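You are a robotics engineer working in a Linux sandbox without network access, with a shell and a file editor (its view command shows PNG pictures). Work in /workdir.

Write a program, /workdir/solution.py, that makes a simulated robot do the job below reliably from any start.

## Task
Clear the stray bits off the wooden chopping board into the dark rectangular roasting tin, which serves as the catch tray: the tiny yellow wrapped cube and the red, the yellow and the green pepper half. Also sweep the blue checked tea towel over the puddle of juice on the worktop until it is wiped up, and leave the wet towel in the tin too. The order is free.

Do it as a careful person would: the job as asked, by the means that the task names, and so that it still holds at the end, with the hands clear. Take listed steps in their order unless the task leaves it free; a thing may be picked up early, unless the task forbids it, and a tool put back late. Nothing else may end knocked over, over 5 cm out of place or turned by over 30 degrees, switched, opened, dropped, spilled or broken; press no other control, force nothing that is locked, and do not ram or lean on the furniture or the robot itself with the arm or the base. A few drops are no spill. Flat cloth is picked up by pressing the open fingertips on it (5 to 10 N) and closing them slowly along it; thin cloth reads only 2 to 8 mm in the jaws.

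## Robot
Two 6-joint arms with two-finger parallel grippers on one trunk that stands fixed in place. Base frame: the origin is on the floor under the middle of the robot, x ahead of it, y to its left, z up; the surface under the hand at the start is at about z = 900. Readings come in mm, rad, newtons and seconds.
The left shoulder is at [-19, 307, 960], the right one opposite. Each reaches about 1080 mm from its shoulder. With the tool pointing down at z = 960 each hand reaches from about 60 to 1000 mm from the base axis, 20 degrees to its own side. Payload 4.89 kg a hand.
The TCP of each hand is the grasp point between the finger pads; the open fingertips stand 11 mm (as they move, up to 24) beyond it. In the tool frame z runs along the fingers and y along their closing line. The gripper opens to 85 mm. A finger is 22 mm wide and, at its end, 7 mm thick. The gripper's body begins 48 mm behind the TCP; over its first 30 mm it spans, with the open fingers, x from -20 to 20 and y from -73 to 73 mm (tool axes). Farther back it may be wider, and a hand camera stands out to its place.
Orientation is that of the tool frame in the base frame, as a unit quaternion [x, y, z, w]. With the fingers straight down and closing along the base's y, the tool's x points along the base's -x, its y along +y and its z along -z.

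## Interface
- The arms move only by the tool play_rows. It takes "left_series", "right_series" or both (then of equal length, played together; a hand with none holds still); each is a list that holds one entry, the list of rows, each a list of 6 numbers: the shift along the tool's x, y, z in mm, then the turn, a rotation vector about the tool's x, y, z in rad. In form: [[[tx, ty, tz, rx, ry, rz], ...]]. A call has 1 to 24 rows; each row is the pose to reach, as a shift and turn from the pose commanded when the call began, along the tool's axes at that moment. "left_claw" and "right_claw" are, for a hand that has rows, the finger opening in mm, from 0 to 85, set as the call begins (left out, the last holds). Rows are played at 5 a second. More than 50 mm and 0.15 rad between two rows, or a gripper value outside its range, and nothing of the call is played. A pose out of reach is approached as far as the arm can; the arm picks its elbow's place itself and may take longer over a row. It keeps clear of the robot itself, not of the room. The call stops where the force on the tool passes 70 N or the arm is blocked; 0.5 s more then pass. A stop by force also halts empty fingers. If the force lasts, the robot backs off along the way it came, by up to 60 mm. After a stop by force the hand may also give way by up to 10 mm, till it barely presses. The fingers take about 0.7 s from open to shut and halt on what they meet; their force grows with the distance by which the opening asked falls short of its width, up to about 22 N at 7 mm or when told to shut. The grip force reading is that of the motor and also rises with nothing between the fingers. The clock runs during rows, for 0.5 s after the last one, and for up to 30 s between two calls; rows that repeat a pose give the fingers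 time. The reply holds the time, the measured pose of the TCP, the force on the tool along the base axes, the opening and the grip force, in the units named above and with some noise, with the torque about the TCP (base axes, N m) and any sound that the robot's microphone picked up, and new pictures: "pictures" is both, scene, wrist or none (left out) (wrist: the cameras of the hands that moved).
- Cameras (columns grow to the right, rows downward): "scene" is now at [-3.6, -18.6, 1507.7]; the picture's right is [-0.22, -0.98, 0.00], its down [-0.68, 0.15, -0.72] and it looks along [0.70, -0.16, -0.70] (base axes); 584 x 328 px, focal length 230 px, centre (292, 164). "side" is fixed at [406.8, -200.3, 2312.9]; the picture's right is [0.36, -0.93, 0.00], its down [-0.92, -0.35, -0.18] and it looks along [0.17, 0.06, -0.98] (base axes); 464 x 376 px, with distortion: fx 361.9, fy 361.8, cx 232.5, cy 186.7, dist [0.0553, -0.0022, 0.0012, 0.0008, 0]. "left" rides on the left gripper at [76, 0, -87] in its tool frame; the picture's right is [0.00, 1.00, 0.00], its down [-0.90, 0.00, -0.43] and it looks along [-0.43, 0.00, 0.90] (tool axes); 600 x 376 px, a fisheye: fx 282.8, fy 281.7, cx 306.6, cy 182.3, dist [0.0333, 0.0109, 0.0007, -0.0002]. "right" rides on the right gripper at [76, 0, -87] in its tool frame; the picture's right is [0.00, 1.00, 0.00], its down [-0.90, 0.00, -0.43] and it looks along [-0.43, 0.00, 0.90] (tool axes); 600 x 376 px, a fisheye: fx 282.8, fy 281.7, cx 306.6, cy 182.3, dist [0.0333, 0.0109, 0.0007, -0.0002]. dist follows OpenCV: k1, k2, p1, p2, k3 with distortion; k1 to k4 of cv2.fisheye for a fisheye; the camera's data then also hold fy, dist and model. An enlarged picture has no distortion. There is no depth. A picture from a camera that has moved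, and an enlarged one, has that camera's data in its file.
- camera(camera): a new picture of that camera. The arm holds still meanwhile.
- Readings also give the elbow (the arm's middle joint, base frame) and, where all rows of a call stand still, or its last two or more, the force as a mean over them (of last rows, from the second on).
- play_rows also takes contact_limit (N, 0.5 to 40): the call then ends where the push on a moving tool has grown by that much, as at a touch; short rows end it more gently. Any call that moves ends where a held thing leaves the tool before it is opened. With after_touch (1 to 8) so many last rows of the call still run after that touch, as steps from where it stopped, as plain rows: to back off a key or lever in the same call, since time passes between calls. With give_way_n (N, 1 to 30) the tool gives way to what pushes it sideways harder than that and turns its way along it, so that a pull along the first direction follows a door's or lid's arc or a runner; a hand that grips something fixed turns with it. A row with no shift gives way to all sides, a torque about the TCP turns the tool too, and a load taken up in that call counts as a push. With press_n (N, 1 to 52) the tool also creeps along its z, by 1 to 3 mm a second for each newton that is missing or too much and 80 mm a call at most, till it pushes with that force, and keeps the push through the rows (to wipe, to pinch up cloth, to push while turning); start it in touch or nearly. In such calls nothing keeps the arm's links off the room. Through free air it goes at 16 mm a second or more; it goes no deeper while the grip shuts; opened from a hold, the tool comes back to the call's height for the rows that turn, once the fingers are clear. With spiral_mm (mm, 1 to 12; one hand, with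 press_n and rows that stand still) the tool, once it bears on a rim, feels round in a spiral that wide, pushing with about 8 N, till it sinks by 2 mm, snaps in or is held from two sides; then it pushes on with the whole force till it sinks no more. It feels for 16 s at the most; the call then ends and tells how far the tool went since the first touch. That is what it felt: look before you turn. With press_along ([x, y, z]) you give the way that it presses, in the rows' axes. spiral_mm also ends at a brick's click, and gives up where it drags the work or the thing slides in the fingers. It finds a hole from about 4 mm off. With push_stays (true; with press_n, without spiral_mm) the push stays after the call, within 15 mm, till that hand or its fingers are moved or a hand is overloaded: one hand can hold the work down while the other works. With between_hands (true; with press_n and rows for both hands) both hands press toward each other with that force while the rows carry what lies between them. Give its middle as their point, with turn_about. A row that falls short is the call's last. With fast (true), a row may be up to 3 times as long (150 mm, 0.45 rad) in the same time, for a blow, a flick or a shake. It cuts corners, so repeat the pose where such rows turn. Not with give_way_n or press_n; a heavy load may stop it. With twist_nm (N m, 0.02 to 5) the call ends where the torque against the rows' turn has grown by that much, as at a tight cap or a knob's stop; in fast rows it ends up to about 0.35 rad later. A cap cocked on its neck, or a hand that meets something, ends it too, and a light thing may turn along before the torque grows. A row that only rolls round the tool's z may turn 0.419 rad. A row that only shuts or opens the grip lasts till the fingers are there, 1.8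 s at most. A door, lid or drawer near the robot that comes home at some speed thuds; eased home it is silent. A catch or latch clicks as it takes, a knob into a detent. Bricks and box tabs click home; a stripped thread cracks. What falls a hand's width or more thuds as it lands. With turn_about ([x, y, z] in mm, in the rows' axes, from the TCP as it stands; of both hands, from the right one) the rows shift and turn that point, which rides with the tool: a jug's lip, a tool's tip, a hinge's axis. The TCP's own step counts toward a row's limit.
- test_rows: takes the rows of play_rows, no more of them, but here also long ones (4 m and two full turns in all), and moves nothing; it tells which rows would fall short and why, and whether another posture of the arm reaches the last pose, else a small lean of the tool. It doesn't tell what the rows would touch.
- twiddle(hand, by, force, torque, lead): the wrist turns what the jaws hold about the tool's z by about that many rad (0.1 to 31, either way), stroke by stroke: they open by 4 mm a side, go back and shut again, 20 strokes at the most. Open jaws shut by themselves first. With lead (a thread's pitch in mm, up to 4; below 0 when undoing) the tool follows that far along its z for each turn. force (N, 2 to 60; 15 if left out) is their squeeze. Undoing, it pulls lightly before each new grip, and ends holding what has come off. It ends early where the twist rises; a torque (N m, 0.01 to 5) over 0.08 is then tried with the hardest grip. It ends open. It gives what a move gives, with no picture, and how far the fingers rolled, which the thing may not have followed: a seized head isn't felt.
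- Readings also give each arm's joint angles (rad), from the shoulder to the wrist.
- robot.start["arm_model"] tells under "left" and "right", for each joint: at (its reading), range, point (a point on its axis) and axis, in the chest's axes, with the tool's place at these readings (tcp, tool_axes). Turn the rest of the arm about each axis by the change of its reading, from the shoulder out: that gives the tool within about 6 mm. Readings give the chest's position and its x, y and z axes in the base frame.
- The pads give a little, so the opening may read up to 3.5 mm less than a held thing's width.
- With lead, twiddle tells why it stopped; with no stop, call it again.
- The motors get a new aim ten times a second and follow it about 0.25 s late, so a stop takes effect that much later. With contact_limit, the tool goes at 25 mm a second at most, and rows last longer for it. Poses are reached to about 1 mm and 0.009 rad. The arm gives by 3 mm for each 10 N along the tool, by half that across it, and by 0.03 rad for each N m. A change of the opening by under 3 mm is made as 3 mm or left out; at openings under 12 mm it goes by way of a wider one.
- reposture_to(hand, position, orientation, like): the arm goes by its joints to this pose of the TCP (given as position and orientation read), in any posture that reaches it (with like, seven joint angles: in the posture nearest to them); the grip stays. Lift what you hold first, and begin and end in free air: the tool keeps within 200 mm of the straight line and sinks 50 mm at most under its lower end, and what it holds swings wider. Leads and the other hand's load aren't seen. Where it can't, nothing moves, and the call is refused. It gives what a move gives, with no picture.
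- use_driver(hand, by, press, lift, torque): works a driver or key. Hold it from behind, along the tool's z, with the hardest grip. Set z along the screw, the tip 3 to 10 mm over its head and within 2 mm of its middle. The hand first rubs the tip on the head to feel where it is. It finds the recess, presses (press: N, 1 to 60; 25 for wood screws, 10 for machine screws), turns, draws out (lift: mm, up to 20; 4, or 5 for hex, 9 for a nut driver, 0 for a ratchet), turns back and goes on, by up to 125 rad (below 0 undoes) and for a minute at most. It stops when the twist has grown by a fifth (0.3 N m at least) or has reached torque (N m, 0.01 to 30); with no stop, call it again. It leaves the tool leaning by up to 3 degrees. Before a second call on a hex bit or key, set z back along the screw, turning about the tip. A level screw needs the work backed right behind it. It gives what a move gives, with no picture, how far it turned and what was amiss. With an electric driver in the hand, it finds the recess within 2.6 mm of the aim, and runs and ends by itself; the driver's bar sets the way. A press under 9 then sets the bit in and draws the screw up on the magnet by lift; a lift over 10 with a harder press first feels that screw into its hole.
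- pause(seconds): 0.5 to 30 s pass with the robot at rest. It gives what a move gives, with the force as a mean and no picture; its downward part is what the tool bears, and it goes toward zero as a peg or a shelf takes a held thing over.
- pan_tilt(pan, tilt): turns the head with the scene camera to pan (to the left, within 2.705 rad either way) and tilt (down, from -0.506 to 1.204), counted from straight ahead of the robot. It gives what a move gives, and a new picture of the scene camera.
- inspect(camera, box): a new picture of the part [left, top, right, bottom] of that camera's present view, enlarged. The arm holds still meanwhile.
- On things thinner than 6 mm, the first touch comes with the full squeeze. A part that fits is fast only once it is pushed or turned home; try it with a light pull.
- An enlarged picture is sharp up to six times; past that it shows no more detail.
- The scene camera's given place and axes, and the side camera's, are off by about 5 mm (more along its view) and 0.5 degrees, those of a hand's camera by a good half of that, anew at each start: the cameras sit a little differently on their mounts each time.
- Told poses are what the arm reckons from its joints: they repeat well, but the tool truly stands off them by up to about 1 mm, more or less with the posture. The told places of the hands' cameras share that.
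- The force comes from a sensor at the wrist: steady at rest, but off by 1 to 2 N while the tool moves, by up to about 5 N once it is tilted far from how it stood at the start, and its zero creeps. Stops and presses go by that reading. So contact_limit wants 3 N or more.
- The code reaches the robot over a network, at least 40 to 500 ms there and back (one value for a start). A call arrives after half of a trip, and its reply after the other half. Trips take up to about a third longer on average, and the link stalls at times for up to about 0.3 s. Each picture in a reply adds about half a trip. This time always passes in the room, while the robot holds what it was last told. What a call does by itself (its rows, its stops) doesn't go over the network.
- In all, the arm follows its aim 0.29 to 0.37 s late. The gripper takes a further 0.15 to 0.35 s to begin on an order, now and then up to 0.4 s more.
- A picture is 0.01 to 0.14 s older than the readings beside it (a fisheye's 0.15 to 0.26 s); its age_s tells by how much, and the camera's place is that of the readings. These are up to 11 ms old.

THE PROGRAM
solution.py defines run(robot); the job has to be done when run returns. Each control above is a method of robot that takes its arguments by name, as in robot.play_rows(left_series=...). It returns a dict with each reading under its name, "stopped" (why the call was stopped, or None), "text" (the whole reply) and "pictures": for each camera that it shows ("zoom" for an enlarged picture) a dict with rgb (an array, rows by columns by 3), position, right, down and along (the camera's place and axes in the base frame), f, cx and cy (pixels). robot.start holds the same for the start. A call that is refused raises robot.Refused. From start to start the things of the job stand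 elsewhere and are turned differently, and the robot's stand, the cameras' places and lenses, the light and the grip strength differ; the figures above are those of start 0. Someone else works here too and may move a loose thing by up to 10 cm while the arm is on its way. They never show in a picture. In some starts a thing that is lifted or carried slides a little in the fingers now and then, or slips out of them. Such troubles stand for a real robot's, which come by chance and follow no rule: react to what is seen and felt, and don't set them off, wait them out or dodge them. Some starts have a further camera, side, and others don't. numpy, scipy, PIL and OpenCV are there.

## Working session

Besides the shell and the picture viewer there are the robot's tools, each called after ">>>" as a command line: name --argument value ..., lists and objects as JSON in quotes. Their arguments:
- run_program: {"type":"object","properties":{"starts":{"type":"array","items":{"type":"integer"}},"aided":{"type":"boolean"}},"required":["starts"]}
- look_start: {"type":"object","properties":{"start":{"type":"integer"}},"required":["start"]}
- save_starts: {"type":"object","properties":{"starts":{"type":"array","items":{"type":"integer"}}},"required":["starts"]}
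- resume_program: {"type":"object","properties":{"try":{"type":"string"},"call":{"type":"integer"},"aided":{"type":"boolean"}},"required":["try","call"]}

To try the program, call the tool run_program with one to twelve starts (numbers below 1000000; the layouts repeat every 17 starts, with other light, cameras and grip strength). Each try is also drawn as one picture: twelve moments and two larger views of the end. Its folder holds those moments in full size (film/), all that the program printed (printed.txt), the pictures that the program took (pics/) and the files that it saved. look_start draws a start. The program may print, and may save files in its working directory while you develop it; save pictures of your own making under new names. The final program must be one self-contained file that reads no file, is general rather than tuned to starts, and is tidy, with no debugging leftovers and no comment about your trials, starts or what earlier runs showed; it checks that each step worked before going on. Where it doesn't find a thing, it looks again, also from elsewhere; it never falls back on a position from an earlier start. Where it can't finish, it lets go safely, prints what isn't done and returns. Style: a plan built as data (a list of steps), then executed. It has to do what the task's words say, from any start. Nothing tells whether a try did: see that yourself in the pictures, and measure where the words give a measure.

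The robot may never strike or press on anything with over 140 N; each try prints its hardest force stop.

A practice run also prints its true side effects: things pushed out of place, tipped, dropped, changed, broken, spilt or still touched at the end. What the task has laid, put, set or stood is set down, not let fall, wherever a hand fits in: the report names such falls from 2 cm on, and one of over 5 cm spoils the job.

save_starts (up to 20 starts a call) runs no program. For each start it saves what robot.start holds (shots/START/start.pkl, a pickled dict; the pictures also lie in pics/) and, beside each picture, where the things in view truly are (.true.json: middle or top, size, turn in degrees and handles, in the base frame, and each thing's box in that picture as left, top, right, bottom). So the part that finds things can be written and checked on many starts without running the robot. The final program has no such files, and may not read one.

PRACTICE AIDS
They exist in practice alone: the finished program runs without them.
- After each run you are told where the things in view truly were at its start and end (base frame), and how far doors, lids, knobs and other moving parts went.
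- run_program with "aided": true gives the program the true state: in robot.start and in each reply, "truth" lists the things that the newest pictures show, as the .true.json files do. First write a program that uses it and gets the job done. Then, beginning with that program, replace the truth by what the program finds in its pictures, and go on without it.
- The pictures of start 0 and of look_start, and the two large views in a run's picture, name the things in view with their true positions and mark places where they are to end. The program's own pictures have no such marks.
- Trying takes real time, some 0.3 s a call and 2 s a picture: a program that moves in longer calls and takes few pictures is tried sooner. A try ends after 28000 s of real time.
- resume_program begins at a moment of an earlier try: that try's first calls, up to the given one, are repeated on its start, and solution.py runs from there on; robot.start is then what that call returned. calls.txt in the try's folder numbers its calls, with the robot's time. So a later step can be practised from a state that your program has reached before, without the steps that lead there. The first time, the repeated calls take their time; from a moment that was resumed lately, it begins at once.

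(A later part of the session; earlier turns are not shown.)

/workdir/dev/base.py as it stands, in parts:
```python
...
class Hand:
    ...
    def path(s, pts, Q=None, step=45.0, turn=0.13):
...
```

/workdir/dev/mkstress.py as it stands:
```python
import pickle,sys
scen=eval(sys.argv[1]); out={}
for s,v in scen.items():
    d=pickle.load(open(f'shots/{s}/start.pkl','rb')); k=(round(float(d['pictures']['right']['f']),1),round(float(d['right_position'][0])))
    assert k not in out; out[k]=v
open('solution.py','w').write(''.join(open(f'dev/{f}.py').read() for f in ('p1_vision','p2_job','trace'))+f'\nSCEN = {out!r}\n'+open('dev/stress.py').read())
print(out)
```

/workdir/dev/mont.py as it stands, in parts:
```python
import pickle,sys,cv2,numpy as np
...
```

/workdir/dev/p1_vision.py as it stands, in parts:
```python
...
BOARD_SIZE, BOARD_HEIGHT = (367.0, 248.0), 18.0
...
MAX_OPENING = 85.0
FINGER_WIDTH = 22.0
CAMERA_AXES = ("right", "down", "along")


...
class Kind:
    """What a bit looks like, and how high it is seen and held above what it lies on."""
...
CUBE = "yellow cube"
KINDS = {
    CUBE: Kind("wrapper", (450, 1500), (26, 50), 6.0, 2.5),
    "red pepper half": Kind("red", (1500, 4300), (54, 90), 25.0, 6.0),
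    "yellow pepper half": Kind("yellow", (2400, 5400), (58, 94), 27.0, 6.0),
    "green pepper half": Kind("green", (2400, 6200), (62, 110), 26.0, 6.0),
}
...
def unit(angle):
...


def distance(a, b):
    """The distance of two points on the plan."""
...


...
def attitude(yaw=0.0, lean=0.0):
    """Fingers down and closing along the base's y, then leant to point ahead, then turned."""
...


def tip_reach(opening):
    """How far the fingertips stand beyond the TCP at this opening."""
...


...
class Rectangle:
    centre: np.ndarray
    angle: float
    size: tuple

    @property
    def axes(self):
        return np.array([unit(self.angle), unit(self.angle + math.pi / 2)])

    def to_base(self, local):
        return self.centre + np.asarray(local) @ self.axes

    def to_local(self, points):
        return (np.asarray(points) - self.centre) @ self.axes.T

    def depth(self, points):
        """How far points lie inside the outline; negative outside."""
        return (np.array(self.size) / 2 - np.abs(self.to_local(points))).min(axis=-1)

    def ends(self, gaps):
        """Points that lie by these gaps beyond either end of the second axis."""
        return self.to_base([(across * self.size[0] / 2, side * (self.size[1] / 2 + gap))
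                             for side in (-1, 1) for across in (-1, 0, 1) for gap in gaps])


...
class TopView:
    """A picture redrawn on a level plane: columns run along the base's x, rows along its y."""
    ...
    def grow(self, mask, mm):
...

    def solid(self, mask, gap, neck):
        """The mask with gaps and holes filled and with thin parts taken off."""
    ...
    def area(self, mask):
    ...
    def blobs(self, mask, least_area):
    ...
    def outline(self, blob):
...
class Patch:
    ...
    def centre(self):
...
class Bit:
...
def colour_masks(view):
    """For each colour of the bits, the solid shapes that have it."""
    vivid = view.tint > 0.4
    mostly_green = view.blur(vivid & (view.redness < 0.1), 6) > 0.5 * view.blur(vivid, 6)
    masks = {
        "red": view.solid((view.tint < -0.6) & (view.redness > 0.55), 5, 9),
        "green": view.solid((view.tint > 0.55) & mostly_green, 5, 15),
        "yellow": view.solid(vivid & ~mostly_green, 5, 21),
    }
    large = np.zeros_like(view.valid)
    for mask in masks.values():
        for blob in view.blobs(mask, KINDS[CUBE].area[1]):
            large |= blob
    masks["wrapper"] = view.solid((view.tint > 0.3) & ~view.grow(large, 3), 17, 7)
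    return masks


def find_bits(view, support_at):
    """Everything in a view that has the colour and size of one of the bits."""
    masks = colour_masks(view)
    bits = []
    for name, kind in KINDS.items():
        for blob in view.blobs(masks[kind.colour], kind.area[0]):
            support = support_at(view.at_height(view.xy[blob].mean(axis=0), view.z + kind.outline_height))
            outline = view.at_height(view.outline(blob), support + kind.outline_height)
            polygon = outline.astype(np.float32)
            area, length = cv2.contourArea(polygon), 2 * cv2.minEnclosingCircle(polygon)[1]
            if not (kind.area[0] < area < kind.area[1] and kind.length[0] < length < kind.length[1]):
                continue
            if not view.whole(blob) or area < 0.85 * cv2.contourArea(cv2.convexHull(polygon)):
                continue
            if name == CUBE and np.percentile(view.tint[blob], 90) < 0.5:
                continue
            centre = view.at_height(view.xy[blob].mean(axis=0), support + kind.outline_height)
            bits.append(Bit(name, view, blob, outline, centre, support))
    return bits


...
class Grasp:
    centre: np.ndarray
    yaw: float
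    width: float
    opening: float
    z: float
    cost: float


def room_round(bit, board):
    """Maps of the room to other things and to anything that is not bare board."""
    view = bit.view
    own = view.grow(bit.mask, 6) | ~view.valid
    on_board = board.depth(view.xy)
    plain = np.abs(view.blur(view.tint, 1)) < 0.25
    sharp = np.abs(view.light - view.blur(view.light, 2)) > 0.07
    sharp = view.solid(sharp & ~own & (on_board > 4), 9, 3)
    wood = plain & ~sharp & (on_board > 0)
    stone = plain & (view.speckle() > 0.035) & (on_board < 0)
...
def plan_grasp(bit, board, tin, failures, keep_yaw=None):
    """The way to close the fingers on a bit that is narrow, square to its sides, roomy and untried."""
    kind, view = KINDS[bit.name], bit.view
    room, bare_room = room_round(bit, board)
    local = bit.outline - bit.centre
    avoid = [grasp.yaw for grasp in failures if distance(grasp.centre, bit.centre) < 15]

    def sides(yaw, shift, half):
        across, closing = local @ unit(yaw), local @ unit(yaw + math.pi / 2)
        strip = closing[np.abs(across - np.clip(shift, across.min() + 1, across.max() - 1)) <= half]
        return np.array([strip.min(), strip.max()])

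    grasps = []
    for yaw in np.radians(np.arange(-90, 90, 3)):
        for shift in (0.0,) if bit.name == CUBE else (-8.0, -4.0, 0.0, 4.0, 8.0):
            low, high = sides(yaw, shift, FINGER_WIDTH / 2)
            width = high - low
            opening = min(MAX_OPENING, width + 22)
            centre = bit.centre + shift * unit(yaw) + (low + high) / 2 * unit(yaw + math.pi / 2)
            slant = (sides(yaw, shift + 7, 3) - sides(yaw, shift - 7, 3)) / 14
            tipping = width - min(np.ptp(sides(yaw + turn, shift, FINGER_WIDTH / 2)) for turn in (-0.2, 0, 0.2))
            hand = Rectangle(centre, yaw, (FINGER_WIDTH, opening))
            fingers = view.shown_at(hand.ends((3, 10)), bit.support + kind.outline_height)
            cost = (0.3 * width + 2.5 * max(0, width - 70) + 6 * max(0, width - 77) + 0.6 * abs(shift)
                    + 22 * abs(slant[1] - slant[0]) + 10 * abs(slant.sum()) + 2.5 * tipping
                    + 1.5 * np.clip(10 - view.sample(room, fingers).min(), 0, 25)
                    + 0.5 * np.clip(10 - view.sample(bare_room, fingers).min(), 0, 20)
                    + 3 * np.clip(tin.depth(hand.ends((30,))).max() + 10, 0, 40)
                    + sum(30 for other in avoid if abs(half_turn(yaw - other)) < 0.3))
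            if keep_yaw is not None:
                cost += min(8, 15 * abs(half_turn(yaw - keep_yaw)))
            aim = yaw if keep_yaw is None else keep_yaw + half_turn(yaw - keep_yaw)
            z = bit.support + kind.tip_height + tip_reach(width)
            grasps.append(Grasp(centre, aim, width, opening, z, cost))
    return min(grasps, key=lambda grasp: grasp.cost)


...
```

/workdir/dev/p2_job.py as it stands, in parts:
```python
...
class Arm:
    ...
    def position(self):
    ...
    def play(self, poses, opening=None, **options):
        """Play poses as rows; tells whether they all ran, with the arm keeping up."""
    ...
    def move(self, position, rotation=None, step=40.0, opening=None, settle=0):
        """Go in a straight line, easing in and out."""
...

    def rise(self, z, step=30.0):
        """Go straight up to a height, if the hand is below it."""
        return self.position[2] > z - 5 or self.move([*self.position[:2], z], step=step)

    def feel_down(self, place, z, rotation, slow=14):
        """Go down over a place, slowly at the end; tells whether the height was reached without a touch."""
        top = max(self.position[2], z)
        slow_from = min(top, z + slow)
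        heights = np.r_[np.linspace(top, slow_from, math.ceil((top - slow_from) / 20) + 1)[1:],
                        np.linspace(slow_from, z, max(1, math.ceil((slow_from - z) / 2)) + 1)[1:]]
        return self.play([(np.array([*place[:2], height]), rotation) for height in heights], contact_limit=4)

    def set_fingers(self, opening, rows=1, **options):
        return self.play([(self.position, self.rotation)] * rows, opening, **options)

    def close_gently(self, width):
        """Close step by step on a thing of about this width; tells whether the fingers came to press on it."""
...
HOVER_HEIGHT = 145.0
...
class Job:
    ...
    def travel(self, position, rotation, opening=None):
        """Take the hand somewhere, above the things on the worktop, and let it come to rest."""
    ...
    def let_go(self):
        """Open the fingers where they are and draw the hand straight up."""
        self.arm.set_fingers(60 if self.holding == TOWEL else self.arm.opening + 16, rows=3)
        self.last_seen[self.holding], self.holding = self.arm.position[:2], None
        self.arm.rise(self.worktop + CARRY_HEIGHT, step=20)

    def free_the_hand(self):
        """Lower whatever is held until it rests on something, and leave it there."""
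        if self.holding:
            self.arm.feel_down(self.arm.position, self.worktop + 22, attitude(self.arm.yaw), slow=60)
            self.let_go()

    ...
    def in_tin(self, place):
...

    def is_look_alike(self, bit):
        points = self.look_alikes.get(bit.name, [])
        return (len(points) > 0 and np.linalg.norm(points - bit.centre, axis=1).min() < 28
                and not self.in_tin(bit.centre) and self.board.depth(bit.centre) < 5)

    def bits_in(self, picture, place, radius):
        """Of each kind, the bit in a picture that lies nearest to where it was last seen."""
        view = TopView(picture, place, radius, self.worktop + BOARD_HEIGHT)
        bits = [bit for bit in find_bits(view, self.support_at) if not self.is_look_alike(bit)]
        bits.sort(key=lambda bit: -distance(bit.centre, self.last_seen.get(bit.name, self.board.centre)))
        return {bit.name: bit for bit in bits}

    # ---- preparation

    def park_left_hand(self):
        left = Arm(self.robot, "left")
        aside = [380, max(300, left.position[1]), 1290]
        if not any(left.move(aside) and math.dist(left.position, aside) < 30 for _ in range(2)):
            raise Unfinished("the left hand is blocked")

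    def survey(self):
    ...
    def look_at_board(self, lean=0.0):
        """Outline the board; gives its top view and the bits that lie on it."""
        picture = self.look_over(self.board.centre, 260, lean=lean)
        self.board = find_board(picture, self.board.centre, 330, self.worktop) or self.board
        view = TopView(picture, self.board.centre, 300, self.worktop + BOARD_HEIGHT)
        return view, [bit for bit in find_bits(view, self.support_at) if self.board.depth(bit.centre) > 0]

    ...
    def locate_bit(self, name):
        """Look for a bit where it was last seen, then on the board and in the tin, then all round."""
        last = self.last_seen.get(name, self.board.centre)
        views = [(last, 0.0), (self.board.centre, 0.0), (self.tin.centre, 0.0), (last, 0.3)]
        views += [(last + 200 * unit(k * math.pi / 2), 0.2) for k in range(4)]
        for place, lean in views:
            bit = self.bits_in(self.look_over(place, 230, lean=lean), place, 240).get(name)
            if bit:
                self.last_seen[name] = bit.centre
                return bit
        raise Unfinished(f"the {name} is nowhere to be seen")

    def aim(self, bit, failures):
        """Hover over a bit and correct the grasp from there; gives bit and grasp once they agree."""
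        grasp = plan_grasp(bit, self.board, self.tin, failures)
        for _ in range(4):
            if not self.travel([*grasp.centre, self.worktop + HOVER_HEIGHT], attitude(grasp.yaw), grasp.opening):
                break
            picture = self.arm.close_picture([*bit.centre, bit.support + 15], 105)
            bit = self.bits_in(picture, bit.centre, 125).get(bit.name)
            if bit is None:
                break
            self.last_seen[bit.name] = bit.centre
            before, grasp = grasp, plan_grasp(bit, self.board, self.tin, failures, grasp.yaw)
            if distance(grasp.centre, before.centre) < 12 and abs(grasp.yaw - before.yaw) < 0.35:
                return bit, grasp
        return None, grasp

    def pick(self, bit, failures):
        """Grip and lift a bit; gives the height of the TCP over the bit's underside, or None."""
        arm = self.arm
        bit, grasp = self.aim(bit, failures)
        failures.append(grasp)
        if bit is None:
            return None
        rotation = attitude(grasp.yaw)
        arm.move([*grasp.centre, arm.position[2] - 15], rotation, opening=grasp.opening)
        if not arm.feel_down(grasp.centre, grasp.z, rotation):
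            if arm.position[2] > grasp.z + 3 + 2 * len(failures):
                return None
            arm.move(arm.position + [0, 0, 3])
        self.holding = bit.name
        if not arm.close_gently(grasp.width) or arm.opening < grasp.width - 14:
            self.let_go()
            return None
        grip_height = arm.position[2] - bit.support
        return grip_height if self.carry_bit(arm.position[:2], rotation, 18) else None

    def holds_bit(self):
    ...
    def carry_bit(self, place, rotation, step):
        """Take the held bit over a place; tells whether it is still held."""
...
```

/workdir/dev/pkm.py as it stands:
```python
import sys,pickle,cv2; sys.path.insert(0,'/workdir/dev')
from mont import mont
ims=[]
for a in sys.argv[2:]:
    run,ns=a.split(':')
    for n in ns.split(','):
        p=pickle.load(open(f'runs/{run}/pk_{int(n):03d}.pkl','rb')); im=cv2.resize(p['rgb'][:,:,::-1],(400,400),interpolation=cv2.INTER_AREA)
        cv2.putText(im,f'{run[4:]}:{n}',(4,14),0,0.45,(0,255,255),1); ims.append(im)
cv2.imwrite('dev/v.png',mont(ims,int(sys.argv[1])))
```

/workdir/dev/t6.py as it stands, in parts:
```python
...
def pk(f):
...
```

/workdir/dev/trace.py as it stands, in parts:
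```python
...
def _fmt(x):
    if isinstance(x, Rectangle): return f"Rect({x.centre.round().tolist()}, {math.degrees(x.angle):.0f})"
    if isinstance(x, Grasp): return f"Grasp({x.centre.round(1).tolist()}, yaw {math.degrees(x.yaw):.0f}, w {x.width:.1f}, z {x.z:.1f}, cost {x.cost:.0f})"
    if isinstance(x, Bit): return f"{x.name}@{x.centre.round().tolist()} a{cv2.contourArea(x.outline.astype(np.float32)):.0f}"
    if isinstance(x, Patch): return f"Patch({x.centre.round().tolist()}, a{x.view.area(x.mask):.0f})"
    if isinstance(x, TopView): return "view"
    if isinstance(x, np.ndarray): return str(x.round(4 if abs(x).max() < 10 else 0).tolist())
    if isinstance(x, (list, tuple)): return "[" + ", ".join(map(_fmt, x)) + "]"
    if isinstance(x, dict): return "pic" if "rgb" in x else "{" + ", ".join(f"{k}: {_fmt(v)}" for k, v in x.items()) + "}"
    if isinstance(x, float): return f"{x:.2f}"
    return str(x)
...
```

```bash
cd /workdir && cp dev/p1_vision.py dev/p1_v013.py && cp dev/p2_job.py dev/p2_v013.py && python - <<'EOF'
def rep(a,b):
    global s
    assert s.count(a)==1,(s.count(a),a)
    s=s.replace(a,b)
s=open('dev/p1_vision.py').read()
rep('''    def ends(self, gaps):''','''    def outward(self, point):
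        """The way out through the side that is nearest to a point."""
        local = self.to_local(point)
        axis = np.argmax(np.abs(local) - np.array(self.size) / 2)
        return self.axes[axis] * math.copysign(1, local[axis])

    def ends(self, gaps):''')
rep('''    yaw: float
    width: float
    opening: float
    z: float
    cost: float

''','''    yaw: float
    lean: float
    width: float
    opening: float
    z: float
    cost: float

    @property
    def rotation(self):
        return attitude(self.yaw, self.lean)

    def approach(self, z):
        """The TCP at a height on its way in along the fingers."""
        return np.array([*self.centre - unit(self.yaw) * math.tan(self.lean) * (z - self.z + 12), z])

''')
rep('''    """The way to close the fingers on a bit that is narrow, square to its sides, roomy and untried."""
''','''    """The way to close the fingers on a bit that is narrow, square to its sides, roomy and untried.

    For a bit that lies under the tin's overhanging rim, the hand leans in from outside.
    """
''')
rep('''    avoid = [grasp.yaw for grasp in failures if distance(grasp.centre, bit.centre) < 15]
''','''    avoid = [grasp.yaw for grasp in failures if distance(grasp.centre, bit.centre) < 15]
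    under_rim = tin.depth(bit.outline).max() > -22 and board.depth(bit.centre) < 25
    outward = tin.outward(bit.centre)
''')
rep('''    for yaw in np.radians(np.arange(-90, 90, 3)):
''','''    for yaw in np.radians(np.arange(-90, 90, 3)):
        if under_rim and abs(unit(yaw) @ outward) < 0.85:
            continue
''')
rep('''            cost = (0.3 * width''','''            on_ledge = board.depth(bit.centre) <= 0 and board.depth(hand.ends((0, 9))).max() > -3
            tip_height = BOARD_HEIGHT + 2 if on_ledge else kind.tip_height
            cost = (0.3 * width''')
rep('''                    + 3 * np.clip(tin.depth(hand.ends((30,))).max() + 10, 0, 40)
''','''                    + (1 if under_rim else 3) * np.clip(tin.depth(hand.ends((30,))).max() + 10, 0, 40)
                    + 6 * max(0, tip_height + 8 - kind.outline_height) * on_ledge
''')
rep('''            z = bit.support + kind.tip_height + tip_reach(width)
            grasps.append(Grasp(centre, aim, width, opening, z, cost))
''','''            lean = -math.copysign(UNDER_RIM_LEAN, unit(aim) @ outward) if under_rim else 0.0
            z = bit.support + tip_height + tip_reach(width) * math.cos(lean) + FINGER_WIDTH / 2 * abs(math.sin(lean))
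            grasps.append(Grasp(centre, aim, lean, width, opening, z, cost))
''')
rep('''FINGER_WIDTH = 22.0
''','''FINGER_WIDTH = 22.0
UNDER_RIM_LEAN = 0.5
''')
open('dev/p1_vision.py','w').write(s)

s=open('dev/p2_job.py').read()
old=s[s.index("    def rise(self, z"):s.index("    def set_fingers(")]
rep(old,'''    def rise(self, z, step=30.0):
        """Draw back along the fingers to a height, if the hand is below it."""
        axis, missing = self.rotation.apply([0, 0, 1]), z - self.position[2]
        return missing < 5 or self.move(self.position + axis * missing / axis[2], step=step)

    def feel_down(self, place, z, rotation, slow=14):
        """Go down to a place, slowly at the end; tells whether the height was reached without a touch."""
        start = self.position
        shift = np.array([*place[:2], min(z, start[2] - 1)]) - start
        drop = -shift[2]
        quick = max(0, drop - slow)
        depths = np.r_[np.linspace(0, quick, math.ceil(quick / 20) + 1)[1:],
                       np.linspace(quick, drop, math.ceil((drop - quick) / 2) + 1)[1:]]
        return self.play([(start + shift * depth / drop, rotation) for depth in depths], contact_limit=4)

''')
rep('''"""Open the fingers where they are and draw the hand straight up."""''','''"""Open the fingers where they are and draw the hand back."""''')
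rep('''self.worktop + 22, attitude(self.arm.yaw), slow=60)''','''self.worktop + 22, self.arm.rotation, slow=60)''')
rep('''(self.tin.centre, 0.0), (last, 0.3)]''','''(self.tin.centre, 0.0), (last, -0.5), (last, 0.3)]''')
rep('''self.travel([*grasp.centre, self.worktop + HOVER_HEIGHT], attitude(grasp.yaw), grasp.opening):''','''self.travel(grasp.approach(self.worktop + HOVER_HEIGHT), grasp.rotation, grasp.opening):''')
rep('''            if distance(grasp.centre, before.centre) < 12 and abs(grasp.yaw - before.yaw) < 0.35:
''','''            turn = (before.rotation.inv() * grasp.rotation).magnitude()
            if distance(grasp.centre, before.centre) < 12 and turn < 0.35:
''')
rep('''        rotation = attitude(grasp.yaw)
        arm.move([*grasp.centre, arm.position[2] - 15], rotation, opening=grasp.opening)
        if not arm.feel_down(grasp.centre, grasp.z, rotation):
            if arm.position[2] > grasp.z + 3 + 2 * len(failures):
                return None
            arm.move(arm.position + [0, 0, 3])
''','''        arm.move(grasp.approach(arm.position[2] - 15), grasp.rotation, opening=grasp.opening)
        if not arm.feel_down(grasp.approach(grasp.z), grasp.z, grasp.rotation):
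            if arm.position[2] > grasp.z + 3 + 2 * len(failures):
                return None
            arm.move(grasp.approach(arm.position[2] + 3))
''')
rep('''        return grip_height if self.carry_bit(arm.position[:2], rotation, 18) else None
''','''        if grasp.lean:
            arm.move(arm.position + [*28 * self.tin.outward(bit.centre), 32], step=8)
        return grip_height if self.carry_bit(arm.position[:2], grasp.rotation, 18) else None
''')
open('dev/p2_job.py','w').write(s)
s=open('dev/trace.py').read()
rep("yaw {math.degrees(x.yaw):.0f}, w","yaw {math.degrees(x.yaw):.0f}, lean {x.lean}, w")
open('dev/trace.py','w').write(s)
EOF
cat > dev/t12.py <<'EOF'
# all bit candidates with loosened sizes over every saved hand picture of some runs
import sys,glob,re,collections; sys.path.insert(0,'/workdir/dev')
import p1_vision as V
from t6 import *
from multiprocessing import Pool
V.KINDS[CUBE]=Kind("wrapper",(200,1500),(20,54),6.0,2.5)
V.KINDS["red pepper half"]=Kind("red",(1100,4300),(50,90),25.0,6.0)
V.KINDS["yellow pepper half"]=Kind("yellow",(1500,5400),(54,94),27.0,6.0)
V.KINDS["green pepper half"]=Kind("green",(1500,6200),(56,110),26.0,6.0)
OLD={CUBE:450,"red pepper half":1500,"yellow pepper half":2400,"green pepper half":2400}
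def one(f):
    p=pk(f); tcp,rot,_=p['hand']; ax=rot.apply([0,0,1]); c=tcp+ax*(920-tcp[2])/ax[2]
    v=TopView(p,c,240 if tcp[2]>1100 else 125,918)
    return [(f,b.name,b.centre.round().tolist(),round(cv2.contourArea(b.outline.astype(np.float32)))) for b in V.find_bits(v,lambda q:918 if q[0]>560 else 904)]
if __name__=='__main__':
    fs=sorted(f for r in sys.argv[1:] for f in glob.glob(f'runs/{r}/pk_*.pkl'))
    with Pool(4) as P: R=sum(P.map(one,fs),[])
    print(len(fs),len(R))
    seen=collections.OrderedDict()
    for f,n,c,a in R:
        if a<OLD[n]*1.05: seen.setdefault((f.split('/')[1],n,round(c[0]/30)*30,round(c[1]/30)*30),[]).append(f'{f[-7:-4]}:{a}')
    for k,v in seen.items(): print(k,' '.join(v[:5]),len(v))
EOF
nproc; time python dev/t12.py '013_start*' '012_start*'
```

```text
2
437 541
('012_start11', 'yellow cube', 330, -300) 019:308 1
('012_start12', 'red pepper half', 420, -360) 017:1212 1
('012_start13', 'yellow cube', 420, -330) 026:372 1
('012_start13', 'red pepper half', 330, -390) 026:1227 1
('012_start14', 'yellow cube', 300, -240) 035:346 1
('012_start5', 'yellow pepper half', 810, -120) 008:1641 1
('013_start10', 'yellow cube', 360, -510) 015:332 1
('013_start10', 'yellow cube', 420, -480) 015:232 1
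('013_start10', 'yellow cube', 390, -480) 015:221 1
('013_start10', 'yellow cube', 510, -630) 016:371 1
('013_start10', 'yellow cube', 360, -570) 016:222 1
('013_start10', 'yellow cube', 450, -540) 016:332 016:240 2
('013_start18', 'yellow pepper half', 810, -120) 008:1713 012:1749 2
('013_start18', 'yellow cube', 750, -240) 013:255 1
('013_start2', 'green pepper half', 540, -180) 035:2482 1
('013_start3', 'yellow cube', 570, -390) 013:378 016:388 2
('013_start3', 'red pepper half', 540, -270) 028:1548 030:1569 032:1559 033:1357 034:1558 20
('013_start3', 'red pepper half', 570, -270) 029:1216 031:1230 035:1206 053:1313 055:1317 8
('013_start4', 'yellow cube', 510, -270) 025:355 1
('013_start4', 'red pepper half', 570, -390) 025:1420 027:1258 029:1544 3
('013_start4', 'yellow cube', 480, -270) 028:327 030:314 031:334 032:323 4
('013_start4', 'yellow cube', 480, -300) 035:422 037:345 038:343 039:321 040:355 31
('013_start4', 'green pepper half', 540, -210) 044:1928 046:2153 047:1986 049:2170 050:2001 23
('013_start4', 'green pepper half', 570, -240) 061:2168 1
('013_start4', 'green pepper half', 570, -210) 063:1559 1
('013_start4', 'green pepper half', 540, -240) 072:2190 081:2181 2
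('013_start5', 'yellow pepper half', 810, -120) 008:1636 1
('013_start5', 'yellow cube', 540, -390) 015:416 1
real	0m13.381s
user	0m24.158s
sys	0m1.309s
```

```bash
cd /workdir && python dev/pkm.py 4 013_start10:15,16 013_start18:13,8 013_start5:15 012_start14:35 012_start11:19 012_start13:26
```

```text
(no output)
```

View /workdir/dev/v.png

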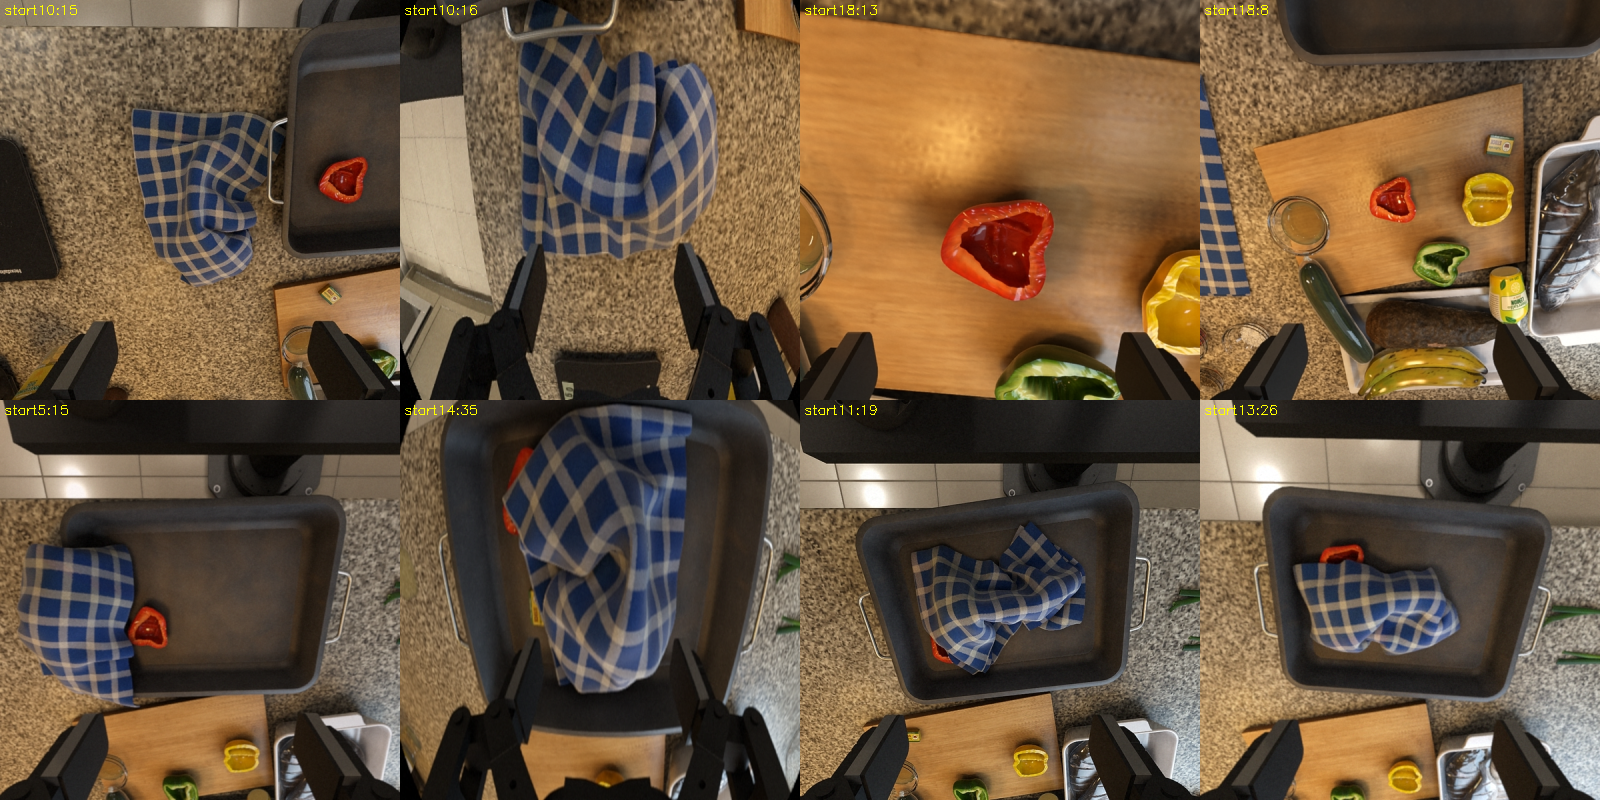

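```bash
cd /workdir && python - <<'EOF'
def rep(a,b):
    global s
    assert s.count(a)==1,(s.count(a),a)
    s=s.replace(a,b)
s=open('dev/p1_vision.py').read()
rep('''    centre: np.ndarray
    support: float
''','''    centre: np.ndarray
    support: float
    full_size: bool                     # else it has tumbled, is partly hidden or only resembles the bit
''')
rep('''    vivid = view.tint > 0.4
''','''    tint = np.where(view.yellowness > 0, view.tint, 0)
    vivid = tint > 0.4
''')
rep('''view.solid((view.tint > 0.55) & mostly_green''','''view.solid((tint > 0.55) & mostly_green''')
rep('''view.solid((view.tint > 0.3) & ~view.grow(large, 3)''','''view.solid((tint > 0.3) & ~view.grow(large, 3)''')
rep('''view.blobs(masks[kind.colour], kind.area[0]):''','''view.blobs(masks[kind.colour], 0.6 * kind.area[0]):''')
rep('''            if not (kind.area[0] < area < kind.area[1] and kind.length[0] < length < kind.length[1]):''','''            if not (0.6 * kind.area[0] < area < kind.area[1] and 0.8 * kind.length[0] < length < kind.length[1]):''')
rep('''            bits.append(Bit(name, view, blob, outline, centre, support))''','''            full_size = area > kind.area[0] and length > kind.length[0]
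            bits.append(Bit(name, view, blob, outline, centre, support, full_size))''')
open('dev/p1_vision.py','w').write(s)
s=open('dev/p2_job.py').read()
old=s[s.index("    def is_look_alike"):s.index("    # ---- preparation")]
rep(old,'''    def is_look_alike(self, bit):
        points = self.look_alikes.get(bit.name, [])
        return (len(points) > 0 and np.linalg.norm(points - bit.centre, axis=1).min() < 28
                and not self.in_tin(bit.centre) and self.board.depth(bit.centre) < 5)

    def bits_in(self, picture, place, radius):
        """Of each kind, the likeliest bit in a picture: of full size, and near where it was last seen."""
        def strayed(bit):
            return distance(bit.centre, self.last_seen.get(bit.name, self.board.centre))

        view = TopView(picture, place, radius, self.worktop + BOARD_HEIGHT)
        bits = [bit for bit in find_bits(view, self.support_at)
                if (bit.full_size or strayed(bit) < 100) and not self.is_look_alike(bit)]
        return {bit.name: bit for bit in sorted(bits, key=lambda bit: (bit.full_size, -strayed(bit)))}

''')
rep('''if self.board.depth(bit.centre) > 0]''','''if bit.full_size and self.board.depth(bit.centre) > 0]''')
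rep('''        return view, [bit for bit in find_bits(view, self.support_at) if bit.full_size and self.board.depth(bit.centre) > 0]
''','''        bits = find_bits(view, self.support_at)
        return view, [bit for bit in bits if bit.full_size and self.board.depth(bit.centre) > 0]
''')
open('dev/p2_job.py','w').write(s)
EOF
cat > dev/t12.py <<'EOF'
import sys,glob,re,collections; sys.path.insert(0,'/workdir/dev')
import p1_vision as V, p1_v013 as O
from t6 import *
from multiprocessing import Pool
def one(f):
    p=pk(f); tcp,rot,_=p['hand']; ax=rot.apply([0,0,1]); c=tcp+ax*(920-tcp[2])/ax[2]
    v=TopView(p,c,240 if tcp[2]>1100 else 125,918); sup=lambda q:918 if q[0]>560 else 904
    A=lambda b:round(cv2.contourArea(b.outline.astype(np.float32)))
    new=V.find_bits(v,sup); old=O.find_bits(v,sup)
    a=sorted((b.name,A(b)) for b in new if b.full_size); b=sorted((b.name,A(b)) for b in old)
    if [x[0] for x in a]!=[x[0] for x in b] or any(abs(x[1]-y[1])>.05*y[1] for x,y in zip(a,b)): print('DIFF',f,a,b)
    return [(f,b.name,b.centre.round().tolist(),A(b)) for b in new if not b.full_size]
if __name__=='__main__':
    fs=sorted(f for r in sys.argv[1:] for f in glob.glob(f'runs/{r}/pk_*.pkl'))
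    with Pool(2) as P: R=sum(P.map(one,fs),[])
    seen=collections.OrderedDict()
    for f,n,c,a in R: seen.setdefault((f.split('/')[1],n,round(c[0]/30)*30,round(c[1]/30)*30),[]).append(f'{f[-7:-4]}:{a}')
    for k,v in seen.items(): print(k,' '.join(v[:3]),len(v))
EOF
python dev/t12.py '013_start*' '012_start*'
```

```text
DIFF runs/012_start14/pk_019.pkl [] [('yellow cube', 620)]
DIFF runs/012_start14/pk_023.pkl [] [('yellow cube', 626)]
DIFF runs/012_start14/pk_031.pkl [] [('yellow cube', 612)]
DIFF runs/012_start14/pk_036.pkl [] [('yellow cube', 613)]
DIFF runs/012_start14/pk_040.pkl [] [('yellow cube', 606)]
DIFF runs/012_start14/pk_044.pkl [] [('yellow cube', 734)]
('012_start12', 'red pepper half', 420, -360) 017:1212 1
('012_start13', 'red pepper half', 330, -390) 026:1227 1
('012_start14', 'yellow cube', 450, -360) 019:333 021:351 023:333 13
('012_start5', 'yellow pepper half', 810, -120) 008:1641 1
('013_start10', 'yellow pepper half', 810, -90) 007:1499 1
('013_start18', 'yellow pepper half', 810, -120) 008:1713 012:1749 2
('013_start3', 'yellow pepper half', 810, -120) 012:1443 015:1479 2
('013_start3', 'yellow cube', 570, -390) 013:378 016:388 2
('013_start3', 'red pepper half', 570, -270) 029:1216 031:1230 035:1206 8
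('013_start3', 'red pepper half', 540, -270) 033:1357 037:1347 039:1325 5
('013_start35', 'yellow pepper half', 810, -120) 008:1471 013:1533 2
('013_start4', 'yellow cube', 510, -270) 025:355 1
('013_start4', 'red pepper half', 570, -390) 025:1420 027:1258 2
('013_start4', 'yellow cube', 480, -270) 028:327 030:314 031:334 4
('013_start4', 'yellow cube', 480, -300) 035:422 037:345 038:343 31
('013_start4', 'green pepper half', 540, -210) 044:1928 046:2153 047:1986 23
('013_start4', 'green pepper half', 570, -240) 061:2168 1
('013_start4', 'green pepper half', 570, -210) 063:1559 1
('013_start4', 'green pepper half', 540, -240) 072:2190 081:2181 2
('013_start5', 'yellow pepper half', 810, -120) 008:1636 1
```

```bash
cd /workdir && python dev/mkstress.py "{3:('bit',-25),4:('bit',-8),9:('bit',-15),7:('bit',-36)}" && python -m pyflakes solution.py
```

```text
{(282.8, 438): ('bit', -25), (282.8, 407): ('bit', -8), (282.8, 496): ('bit', -15), (282.8, 524): ('bit', -36)}
python3.13: No module named pyflakes
```

>>> run_program --starts '[3,4,9,7]'

```text
start 3: the program ran to its end; ended at 414 s after 173 calls; force stops 0; side effects: none; picture: runs/014_start3/film.png
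truly, at the start (base frame, mm): green pepper half middle [767.0, -295.0, 936.0], turned -148.0 degrees; roasting tin middle [390.0, -250.0, 932.0], turned -90.0 degrees; red pepper half middle [625.0, -319.0, 934.0], turned 31.0 degrees; yellow pepper half middle [593.0, -198.0, 933.0], turned -86.0 degrees; stock cube middle [644.0, -439.0, 923.0], turned 101.0 degrees; tea towel middle [690.0, -682.0, 903.0], its own corners [[853.0, -802.0, 901.0], [851.0, -797.0, 903.0], [844.0, -798.0, 904.0], [840.0, -797.0, 906.0]], 26% lying open; spring onion middle [380.0, 148.0, 904.0], turned -90.0 degrees; spring onion middle [452.0, 197.0, 904.0], turned -90.0 degrees; spring onion middle [425.0, 264.0, 905.0], turned -90.0 degrees; oil bowl middle [717.0, -444.0, 937.0], turned -90.0 degrees; chopping board middle [698.0, -300.0, 909.0], turned -78.0 degrees; sea bream middle [725.0, 40.0, 919.0]; sea bream middle [712.0, -52.0, 920.0]
truly, at the end (base frame, mm): green pepper half middle [342.0, -177.0, 922.0], turned -67.0 degrees; roasting tin middle [394.0, -252.0, 932.0], turned -88.0 degrees; red pepper half middle [344.0, -337.0, 920.0], turned 121.0 degrees; yellow pepper half middle [434.0, -170.0, 919.0], turned -96.0 degrees; stock cube middle [441.0, -340.0, 909.0], turned 92.0 degrees; tea towel middle [690.0, -682.0, 903.0], its own corners [[853.0, -802.0, 901.0], [851.0, -797.0, 903.0], [844.0, -798.0, 904.0], [840.0, -797.0, 906.0]], 26% lying open; spring onion middle [425.0, 264.0, 905.0], turned -90.0 degrees; teaspoon middle [410.0, 450.0, 907.0], turned -82.0 degrees; spring onion middle [452.0, 197.0, 904.0], turned -90.0 degrees; spring onion middle [380.0, 148.0, 904.0], turned -90.0 degrees; pastry brush middle [490.0, 470.0, 906.0],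 turned -75.0 degrees
truly, parts that move: kitchen scale tare button slides from 0 (shut) to 2 (open) mm: -0 at the start, -0 to -0 on the way, -0 at the end; right middle cupboard door turns from 0 (shut) to 108 (open) degrees: 0 at the start, 0 to 0 on the way, 0 at the end
scenario bit -25
Not done: the puddle wiped up; the towel in the tin

start 4: the program ran to its end; ended at 469 s after 220 calls; force stops 0; side effects: none; picture: runs/014_start4/film.png
truly, at the start (base frame, mm): green pepper half middle [767.0, -295.0, 936.0], turned -148.0 degrees; roasting tin middle [390.0, -250.0, 932.0], turned -90.0 degrees; red pepper half middle [617.0, -335.0, 934.0], turned -97.0 degrees; yellow pepper half middle [681.0, -179.0, 933.0], turned -90.0 degrees; stock cube middle [578.0, -242.0, 923.0], turned 17.0 degrees; tea towel middle [690.0, -682.0, 903.0], its own corners [[853.0, -802.0, 901.0], [851.0, -797.0, 903.0], [844.0, -798.0, 904.0], [840.0, -797.0, 906.0]], 26% lying open; spring onion middle [380.0, 148.0, 904.0], turned -90.0 degrees; spring onion middle [452.0, 197.0, 904.0], turned -90.0 degrees; sea bream middle [712.0, -52.0, 920.0]; sea bream middle [725.0, 40.0, 919.0]; spring onion middle [425.0, 264.0, 905.0], turned -90.0 degrees; baking dish middle [745.0, -4.0, 931.0], turned -82.0 degrees; top sea bream middle [787.0, -24.0, 928.0]; lemon juice bottle middle [841.0, -124.0, 946.0], turned -79.0 degrees
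truly, at the end (base frame, mm): green pepper half middle [438.0, -170.0, 922.0], turned -154.0 degrees; roasting tin middle [394.0, -252.0, 932.0], turned -89.0 degrees; red pepper half middle [446.0, -350.0, 920.0], turned 73.0 degrees; yellow pepper half middle [357.0, -343.0, 919.0], turned -99.0 degrees; stock cube middle [350.0, -172.0, 909.0], turned -178.0 degrees; tea towel middle [690.0, -682.0, 903.0], its own corners [[853.0, -802.0, 901.0], [851.0, -797.0, 903.0], [844.0, -798.0, 904.0], [840.0, -797.0, 906.0]], 26% lying open; spring onion middle [425.0, 264.0, 905.0], turned -90.0 degrees; teaspoon middle [410.0, 450.0, 907.0], turned -82.0 degrees; spring onion middle [452.0, 197.0, 904.0], turned -90.0 degrees; spring onion middle [380.0, 148.0, 904.0], turned -90.0 degrees; pastry brush middle [490.0, 470.0, 906.0], turned -75.0 degrees
truly, parts that move: kitchen scale tare button slides from 0 (shut) to 2 (open) mm: -0 at the start, -0 to -0 on the way, -0 at the end; right middle cupboard door turns from 0 (shut) to 108 (open) degrees: 0 at the start, 0 to 0 on the way, 0 at the end
scenario bit -8
Could not put the yellow cube in the tin: the yellow cube could not be moved
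Not done: the puddle wiped up; the towel in the tin

start 9: the program ran to its end; ended at 444 s after 190 calls; force stops 0; side effects: none; picture: runs/014_start9/film.png
truly, at the start (base frame, mm): green pepper half middle [767.0, -295.0, 936.0], turned -148.0 degrees; roasting tin middle [390.0, -250.0, 932.0], turned -90.0 degrees; red pepper half middle [609.0, -315.0, 934.0], turned -171.0 degrees; yellow pepper half middle [681.0, -179.0, 933.0], turned -90.0 degrees; stock cube middle [677.0, -244.0, 923.0], turned -1.0 degrees; tea towel middle [690.0, -682.0, 903.0], its own corners [[853.0, -802.0, 901.0], [851.0, -797.0, 903.0], [844.0, -798.0, 904.0], [840.0, -797.0, 906.0]], 26% lying open; spring onion middle [380.0, 148.0, 904.0], turned -90.0 degrees; spring onion middle [452.0, 197.0, 904.0], turned -90.0 degrees; spring onion middle [425.0, 264.0, 905.0], turned -90.0 degrees; oil bowl middle [717.0, -444.0, 937.0], turned -90.0 degrees; chopping board middle [698.0, -300.0, 909.0], turned -78.0 degrees; sea bream middle [712.0, -52.0, 920.0]; sea bream middle [725.0, 40.0, 919.0]
truly, at the end (base frame, mm): green pepper half middle [357.0, -173.0, 922.0], turned -168.0 degrees; roasting tin middle [394.0, -252.0, 932.0], turned -88.0 degrees; red pepper half middle [325.0, -349.0, 920.0], turned 68.0 degrees; yellow pepper half middle [435.0, -166.0, 919.0], turned -87.0 degrees; stock cube middle [432.0, -340.0, 909.0], turned -178.0 degrees; tea towel middle [690.0, -682.0, 903.0], its own corners [[853.0, -802.0, 901.0], [851.0, -797.0, 903.0], [844.0, -798.0, 904.0], [840.0, -797.0, 906.0]], 26% lying open; spring onion middle [425.0, 264.0, 905.0], turned -90.0 degrees; teaspoon middle [410.0, 450.0, 907.0], turned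 -82.0 degrees; spring onion middle [452.0, 197.0, 904.0], turned -90.0 degrees; spring onion middle [380.0, 148.0, 904.0], turned -90.0 degrees; pastry brush middle [490.0, 470.0, 906.0], turned -75.0 degrees
truly, parts that move: kitchen scale tare button slides from 0 (shut) to 2 (open) mm: -0 at the start, -0 to -0 on the way, -0 at the end; right middle cupboard door turns from 0 (shut) to 108 (open) degrees: 0 at the start, 0 to 0 on the way, 0 at the end
scenario bit -15
Not done: the puddle wiped up; the towel in the tin

start 7: the program ran to its end; ended at 381 s after 193 calls; force stops 0; side effects: none; picture: runs/014_start7/film.png
truly, at the start (base frame, mm): green pepper half middle [767.0, -295.0, 936.0], turned -148.0 degrees; roasting tin middle [390.0, -250.0, 932.0], turned -90.0 degrees; red pepper half middle [627.0, -335.0, 934.0], turned -122.0 degrees; yellow pepper half middle [651.0, -200.0, 933.0], turned 116.0 degrees; stock cube middle [636.0, -458.0, 923.0], turned -168.0 degrees; tea towel middle [690.0, -682.0, 903.0], its own corners [[853.0, -802.0, 901.0], [851.0, -797.0, 903.0], [844.0, -798.0, 904.0], [839.0, -798.0, 906.0]], 26% lying open; oil bowl middle [717.0, -444.0, 937.0], turned -90.0 degrees; chopping board middle [698.0, -300.0, 909.0], turned -78.0 degrees; spring onion middle [380.0, 148.0, 904.0], turned -90.0 degrees; spring onion middle [452.0, 197.0, 904.0], turned -90.0 degrees; spring onion middle [425.0, 264.0, 905.0], turned -90.0 degrees; wrapped cucumber middle [876.0, -409.0, 937.0], turned -158.0 degrees
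truly, at the end (base frame, mm): green pepper half middle [356.0, -206.0, 922.0], turned -131.0 degrees; roasting tin middle [395.0, -252.0, 932.0], turned -88.0 degrees; red pepper half middle [353.0, -335.0, 920.0], turned 160.0 degrees; yellow pepper half middle [423.0, -166.0, 919.0], turned 96.0 degrees; stock cube middle [441.0, -340.0, 909.0], turned -178.0 degrees; tea towel middle [690.0, -682.0, 903.0], its own corners [[853.0, -802.0, 901.0], [851.0, -797.0, 903.0], [844.0, -798.0, 904.0], [839.0, -798.0, 906.0]], 26% lying open; spring onion middle [425.0, 264.0, 905.0], turned -90.0 degrees; teaspoon middle [410.0, 450.0, 907.0], turned -82.0 degrees; spring onion middle [452.0, 197.0, 904.0], turned -90.0 degrees; spring onion middle [380.0, 148.0, 904.0], turned -90.0 degrees; pastry brush middle [490.0, 470.0, 906.0], turned -75.0 degrees
truly, parts that move: kitchen scale tare button slides from 0 (shut) to 2 (open) mm: -0 at the start, -0 to -0 on the way, -0 at the end; right middle cupboard door turns from 0 (shut) to 108 (open) degrees: 0 at the start, 0 to 0 on the way, 0 at the end
scenario bit -36
Not done: the puddle wiped up; the towel in the tin
```

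```bash
cd /workdir; for s in 3 9 7; do echo "##### $s"; grep "DROP\|plan_grasp\|pick ->\|TOUCH\|left the" runs/014_start$s/trace.txt | awk '/DROP/{p=1} p{print} /pick -> [0-9]/{p=0}' | cut -c1-130 | sed 's/stopped in row//; s/(right hand)//; s/   # //'; done
```

```text
##### 3
   !! DROP yellow cube
plan_grasp -> Grasp([548.7, -395.8], yaw 3, lean -0.5, w 36.1, z 929.0, cost 22) 
plan_grasp -> Grasp([549.9, -394.8], yaw 3, lean -0.5, w 35.3, z 929.1, cost 23) 
pick -> 28.44 
   !! DROP red pepper half
plan_grasp -> Grasp([547.2, -342.4], yaw 0, lean -0.5, w 68.8, z 927.2, cost 46) 
plan_grasp -> Grasp([547.1, -342.2], yaw 0, lean -0.5, w 68.9, z 927.1, cost 40) 
pick -> 26.64 
   !! DROP yellow pepper half
plan_grasp -> Grasp([561.0, -189.1], yaw -9, lean -0.5, w 68.9, z 945.2, cost 33) 
plan_grasp -> Grasp([562.4, -189.8], yaw -9, lean -0.5, w 68.3, z 945.3, cost 36) 
pick -> 27.24 
   !! DROP green pepper half
plan_grasp -> Grasp([591.0, -182.6], yaw 12, lean 0.0, w 72.2, z 941.1, cost 40) 
plan_grasp -> Grasp([587.6, -182.8], yaw 15, lean 0.0, w 72.0, z 941.2, cost 41) 
pick -> 22.54 
##### 9
   !! DROP yellow cube
plan_grasp -> Grasp([554.3, -295.7], yaw 12, lean -0.5, w 26.4, z 929.7, cost 19) 
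plan_grasp -> Grasp([549.0, -296.6], yaw 9, lean -0.5, w 26.9, z 929.6, cost 27) 
49 t 111.0 [579.5, -294.9, 956.7] yaw 9 F [2.1, 0.4, 0.0] op 20.3 g 0.1   8 : the held thing left the to
pick -> None 
plan_grasp -> Grasp([551.8, -298.2], yaw 9, lean -0.5, w 26.5, z 929.7, cost 49) 
plan_grasp -> Grasp([550.9, -298.5], yaw 9, lean -0.5, w 25.9, z 929.7, cost 48) 
pick -> 28.67 
   !! DROP red pepper half
plan_grasp -> Grasp([544.4, -277.8], yaw 6, lean -0.5, w 63.5, z 928.3, cost 48) 
plan_grasp -> Grasp([540.5, -279.4], yaw 6, lean -0.5, w 65.5, z 927.9, cost 48) 
pick -> 27.27 
   !! DROP yellow pepper half
plan_grasp -> Grasp([573.6, -157.8], yaw 0, lean -0.5, w 68.3, z 945.2, cost 40) 
plan_grasp -> Grasp([569.3, -157.6], yaw 0, lean -0.5, w 69.4, z 945.0, cost 46) 
pick -> 26.27 
   !! DROP green pepper half
plan_grasp -> Grasp([563.8, -230.5], yaw 27, lean -0.5, w 70.5, z 944.7, cost 75) 
plan_grasp -> Grasp([558.2, -231.8], yaw 33, lean -0.5, w 73.6, z 939.9, cost 96) 
pick -> 38.77 
##### 7
   !! DROP yellow cube
plan_grasp -> Grasp([560.6, -412.2], yaw 15, lean -0.5, w 24.6, z 929.2, cost 18) 
plan_grasp -> Grasp([561.0, -412.1], yaw 15, lean -0.5, w 24.1, z 929.2, cost 18) 
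pick -> 29.25 
   !! DROP red pepper half
plan_grasp -> Grasp([565.1, -396.9], yaw 0, lean -0.5, w 61.9, z 928.1, cost 31) 
plan_grasp -> Grasp([563.1, -398.7], yaw 6, lean -0.5, w 63.3, z 927.8, cost 38) 
pick -> 28.05 
   !! DROP yellow pepper half
plan_grasp -> Grasp([569.9, -190.3], yaw 24, lean -0.5, w 68.4, z 944.7, cost 32) 
plan_grasp -> Grasp([569.5, -192.1], yaw 24, lean -0.5, w 69.1, z 944.5, cost 34) 
pick -> 26.55 
   !! DROP green pepper half
plan_grasp -> Grasp([547.4, -263.4], yaw 12, lean -0.5, w 66.6, z 927.1, cost 49) 
plan_grasp -> Grasp([540.9, -264.7], yaw 3, lean -0.5, w 71.0, z 926.1, cost 48) 
pick -> 26.05 
```

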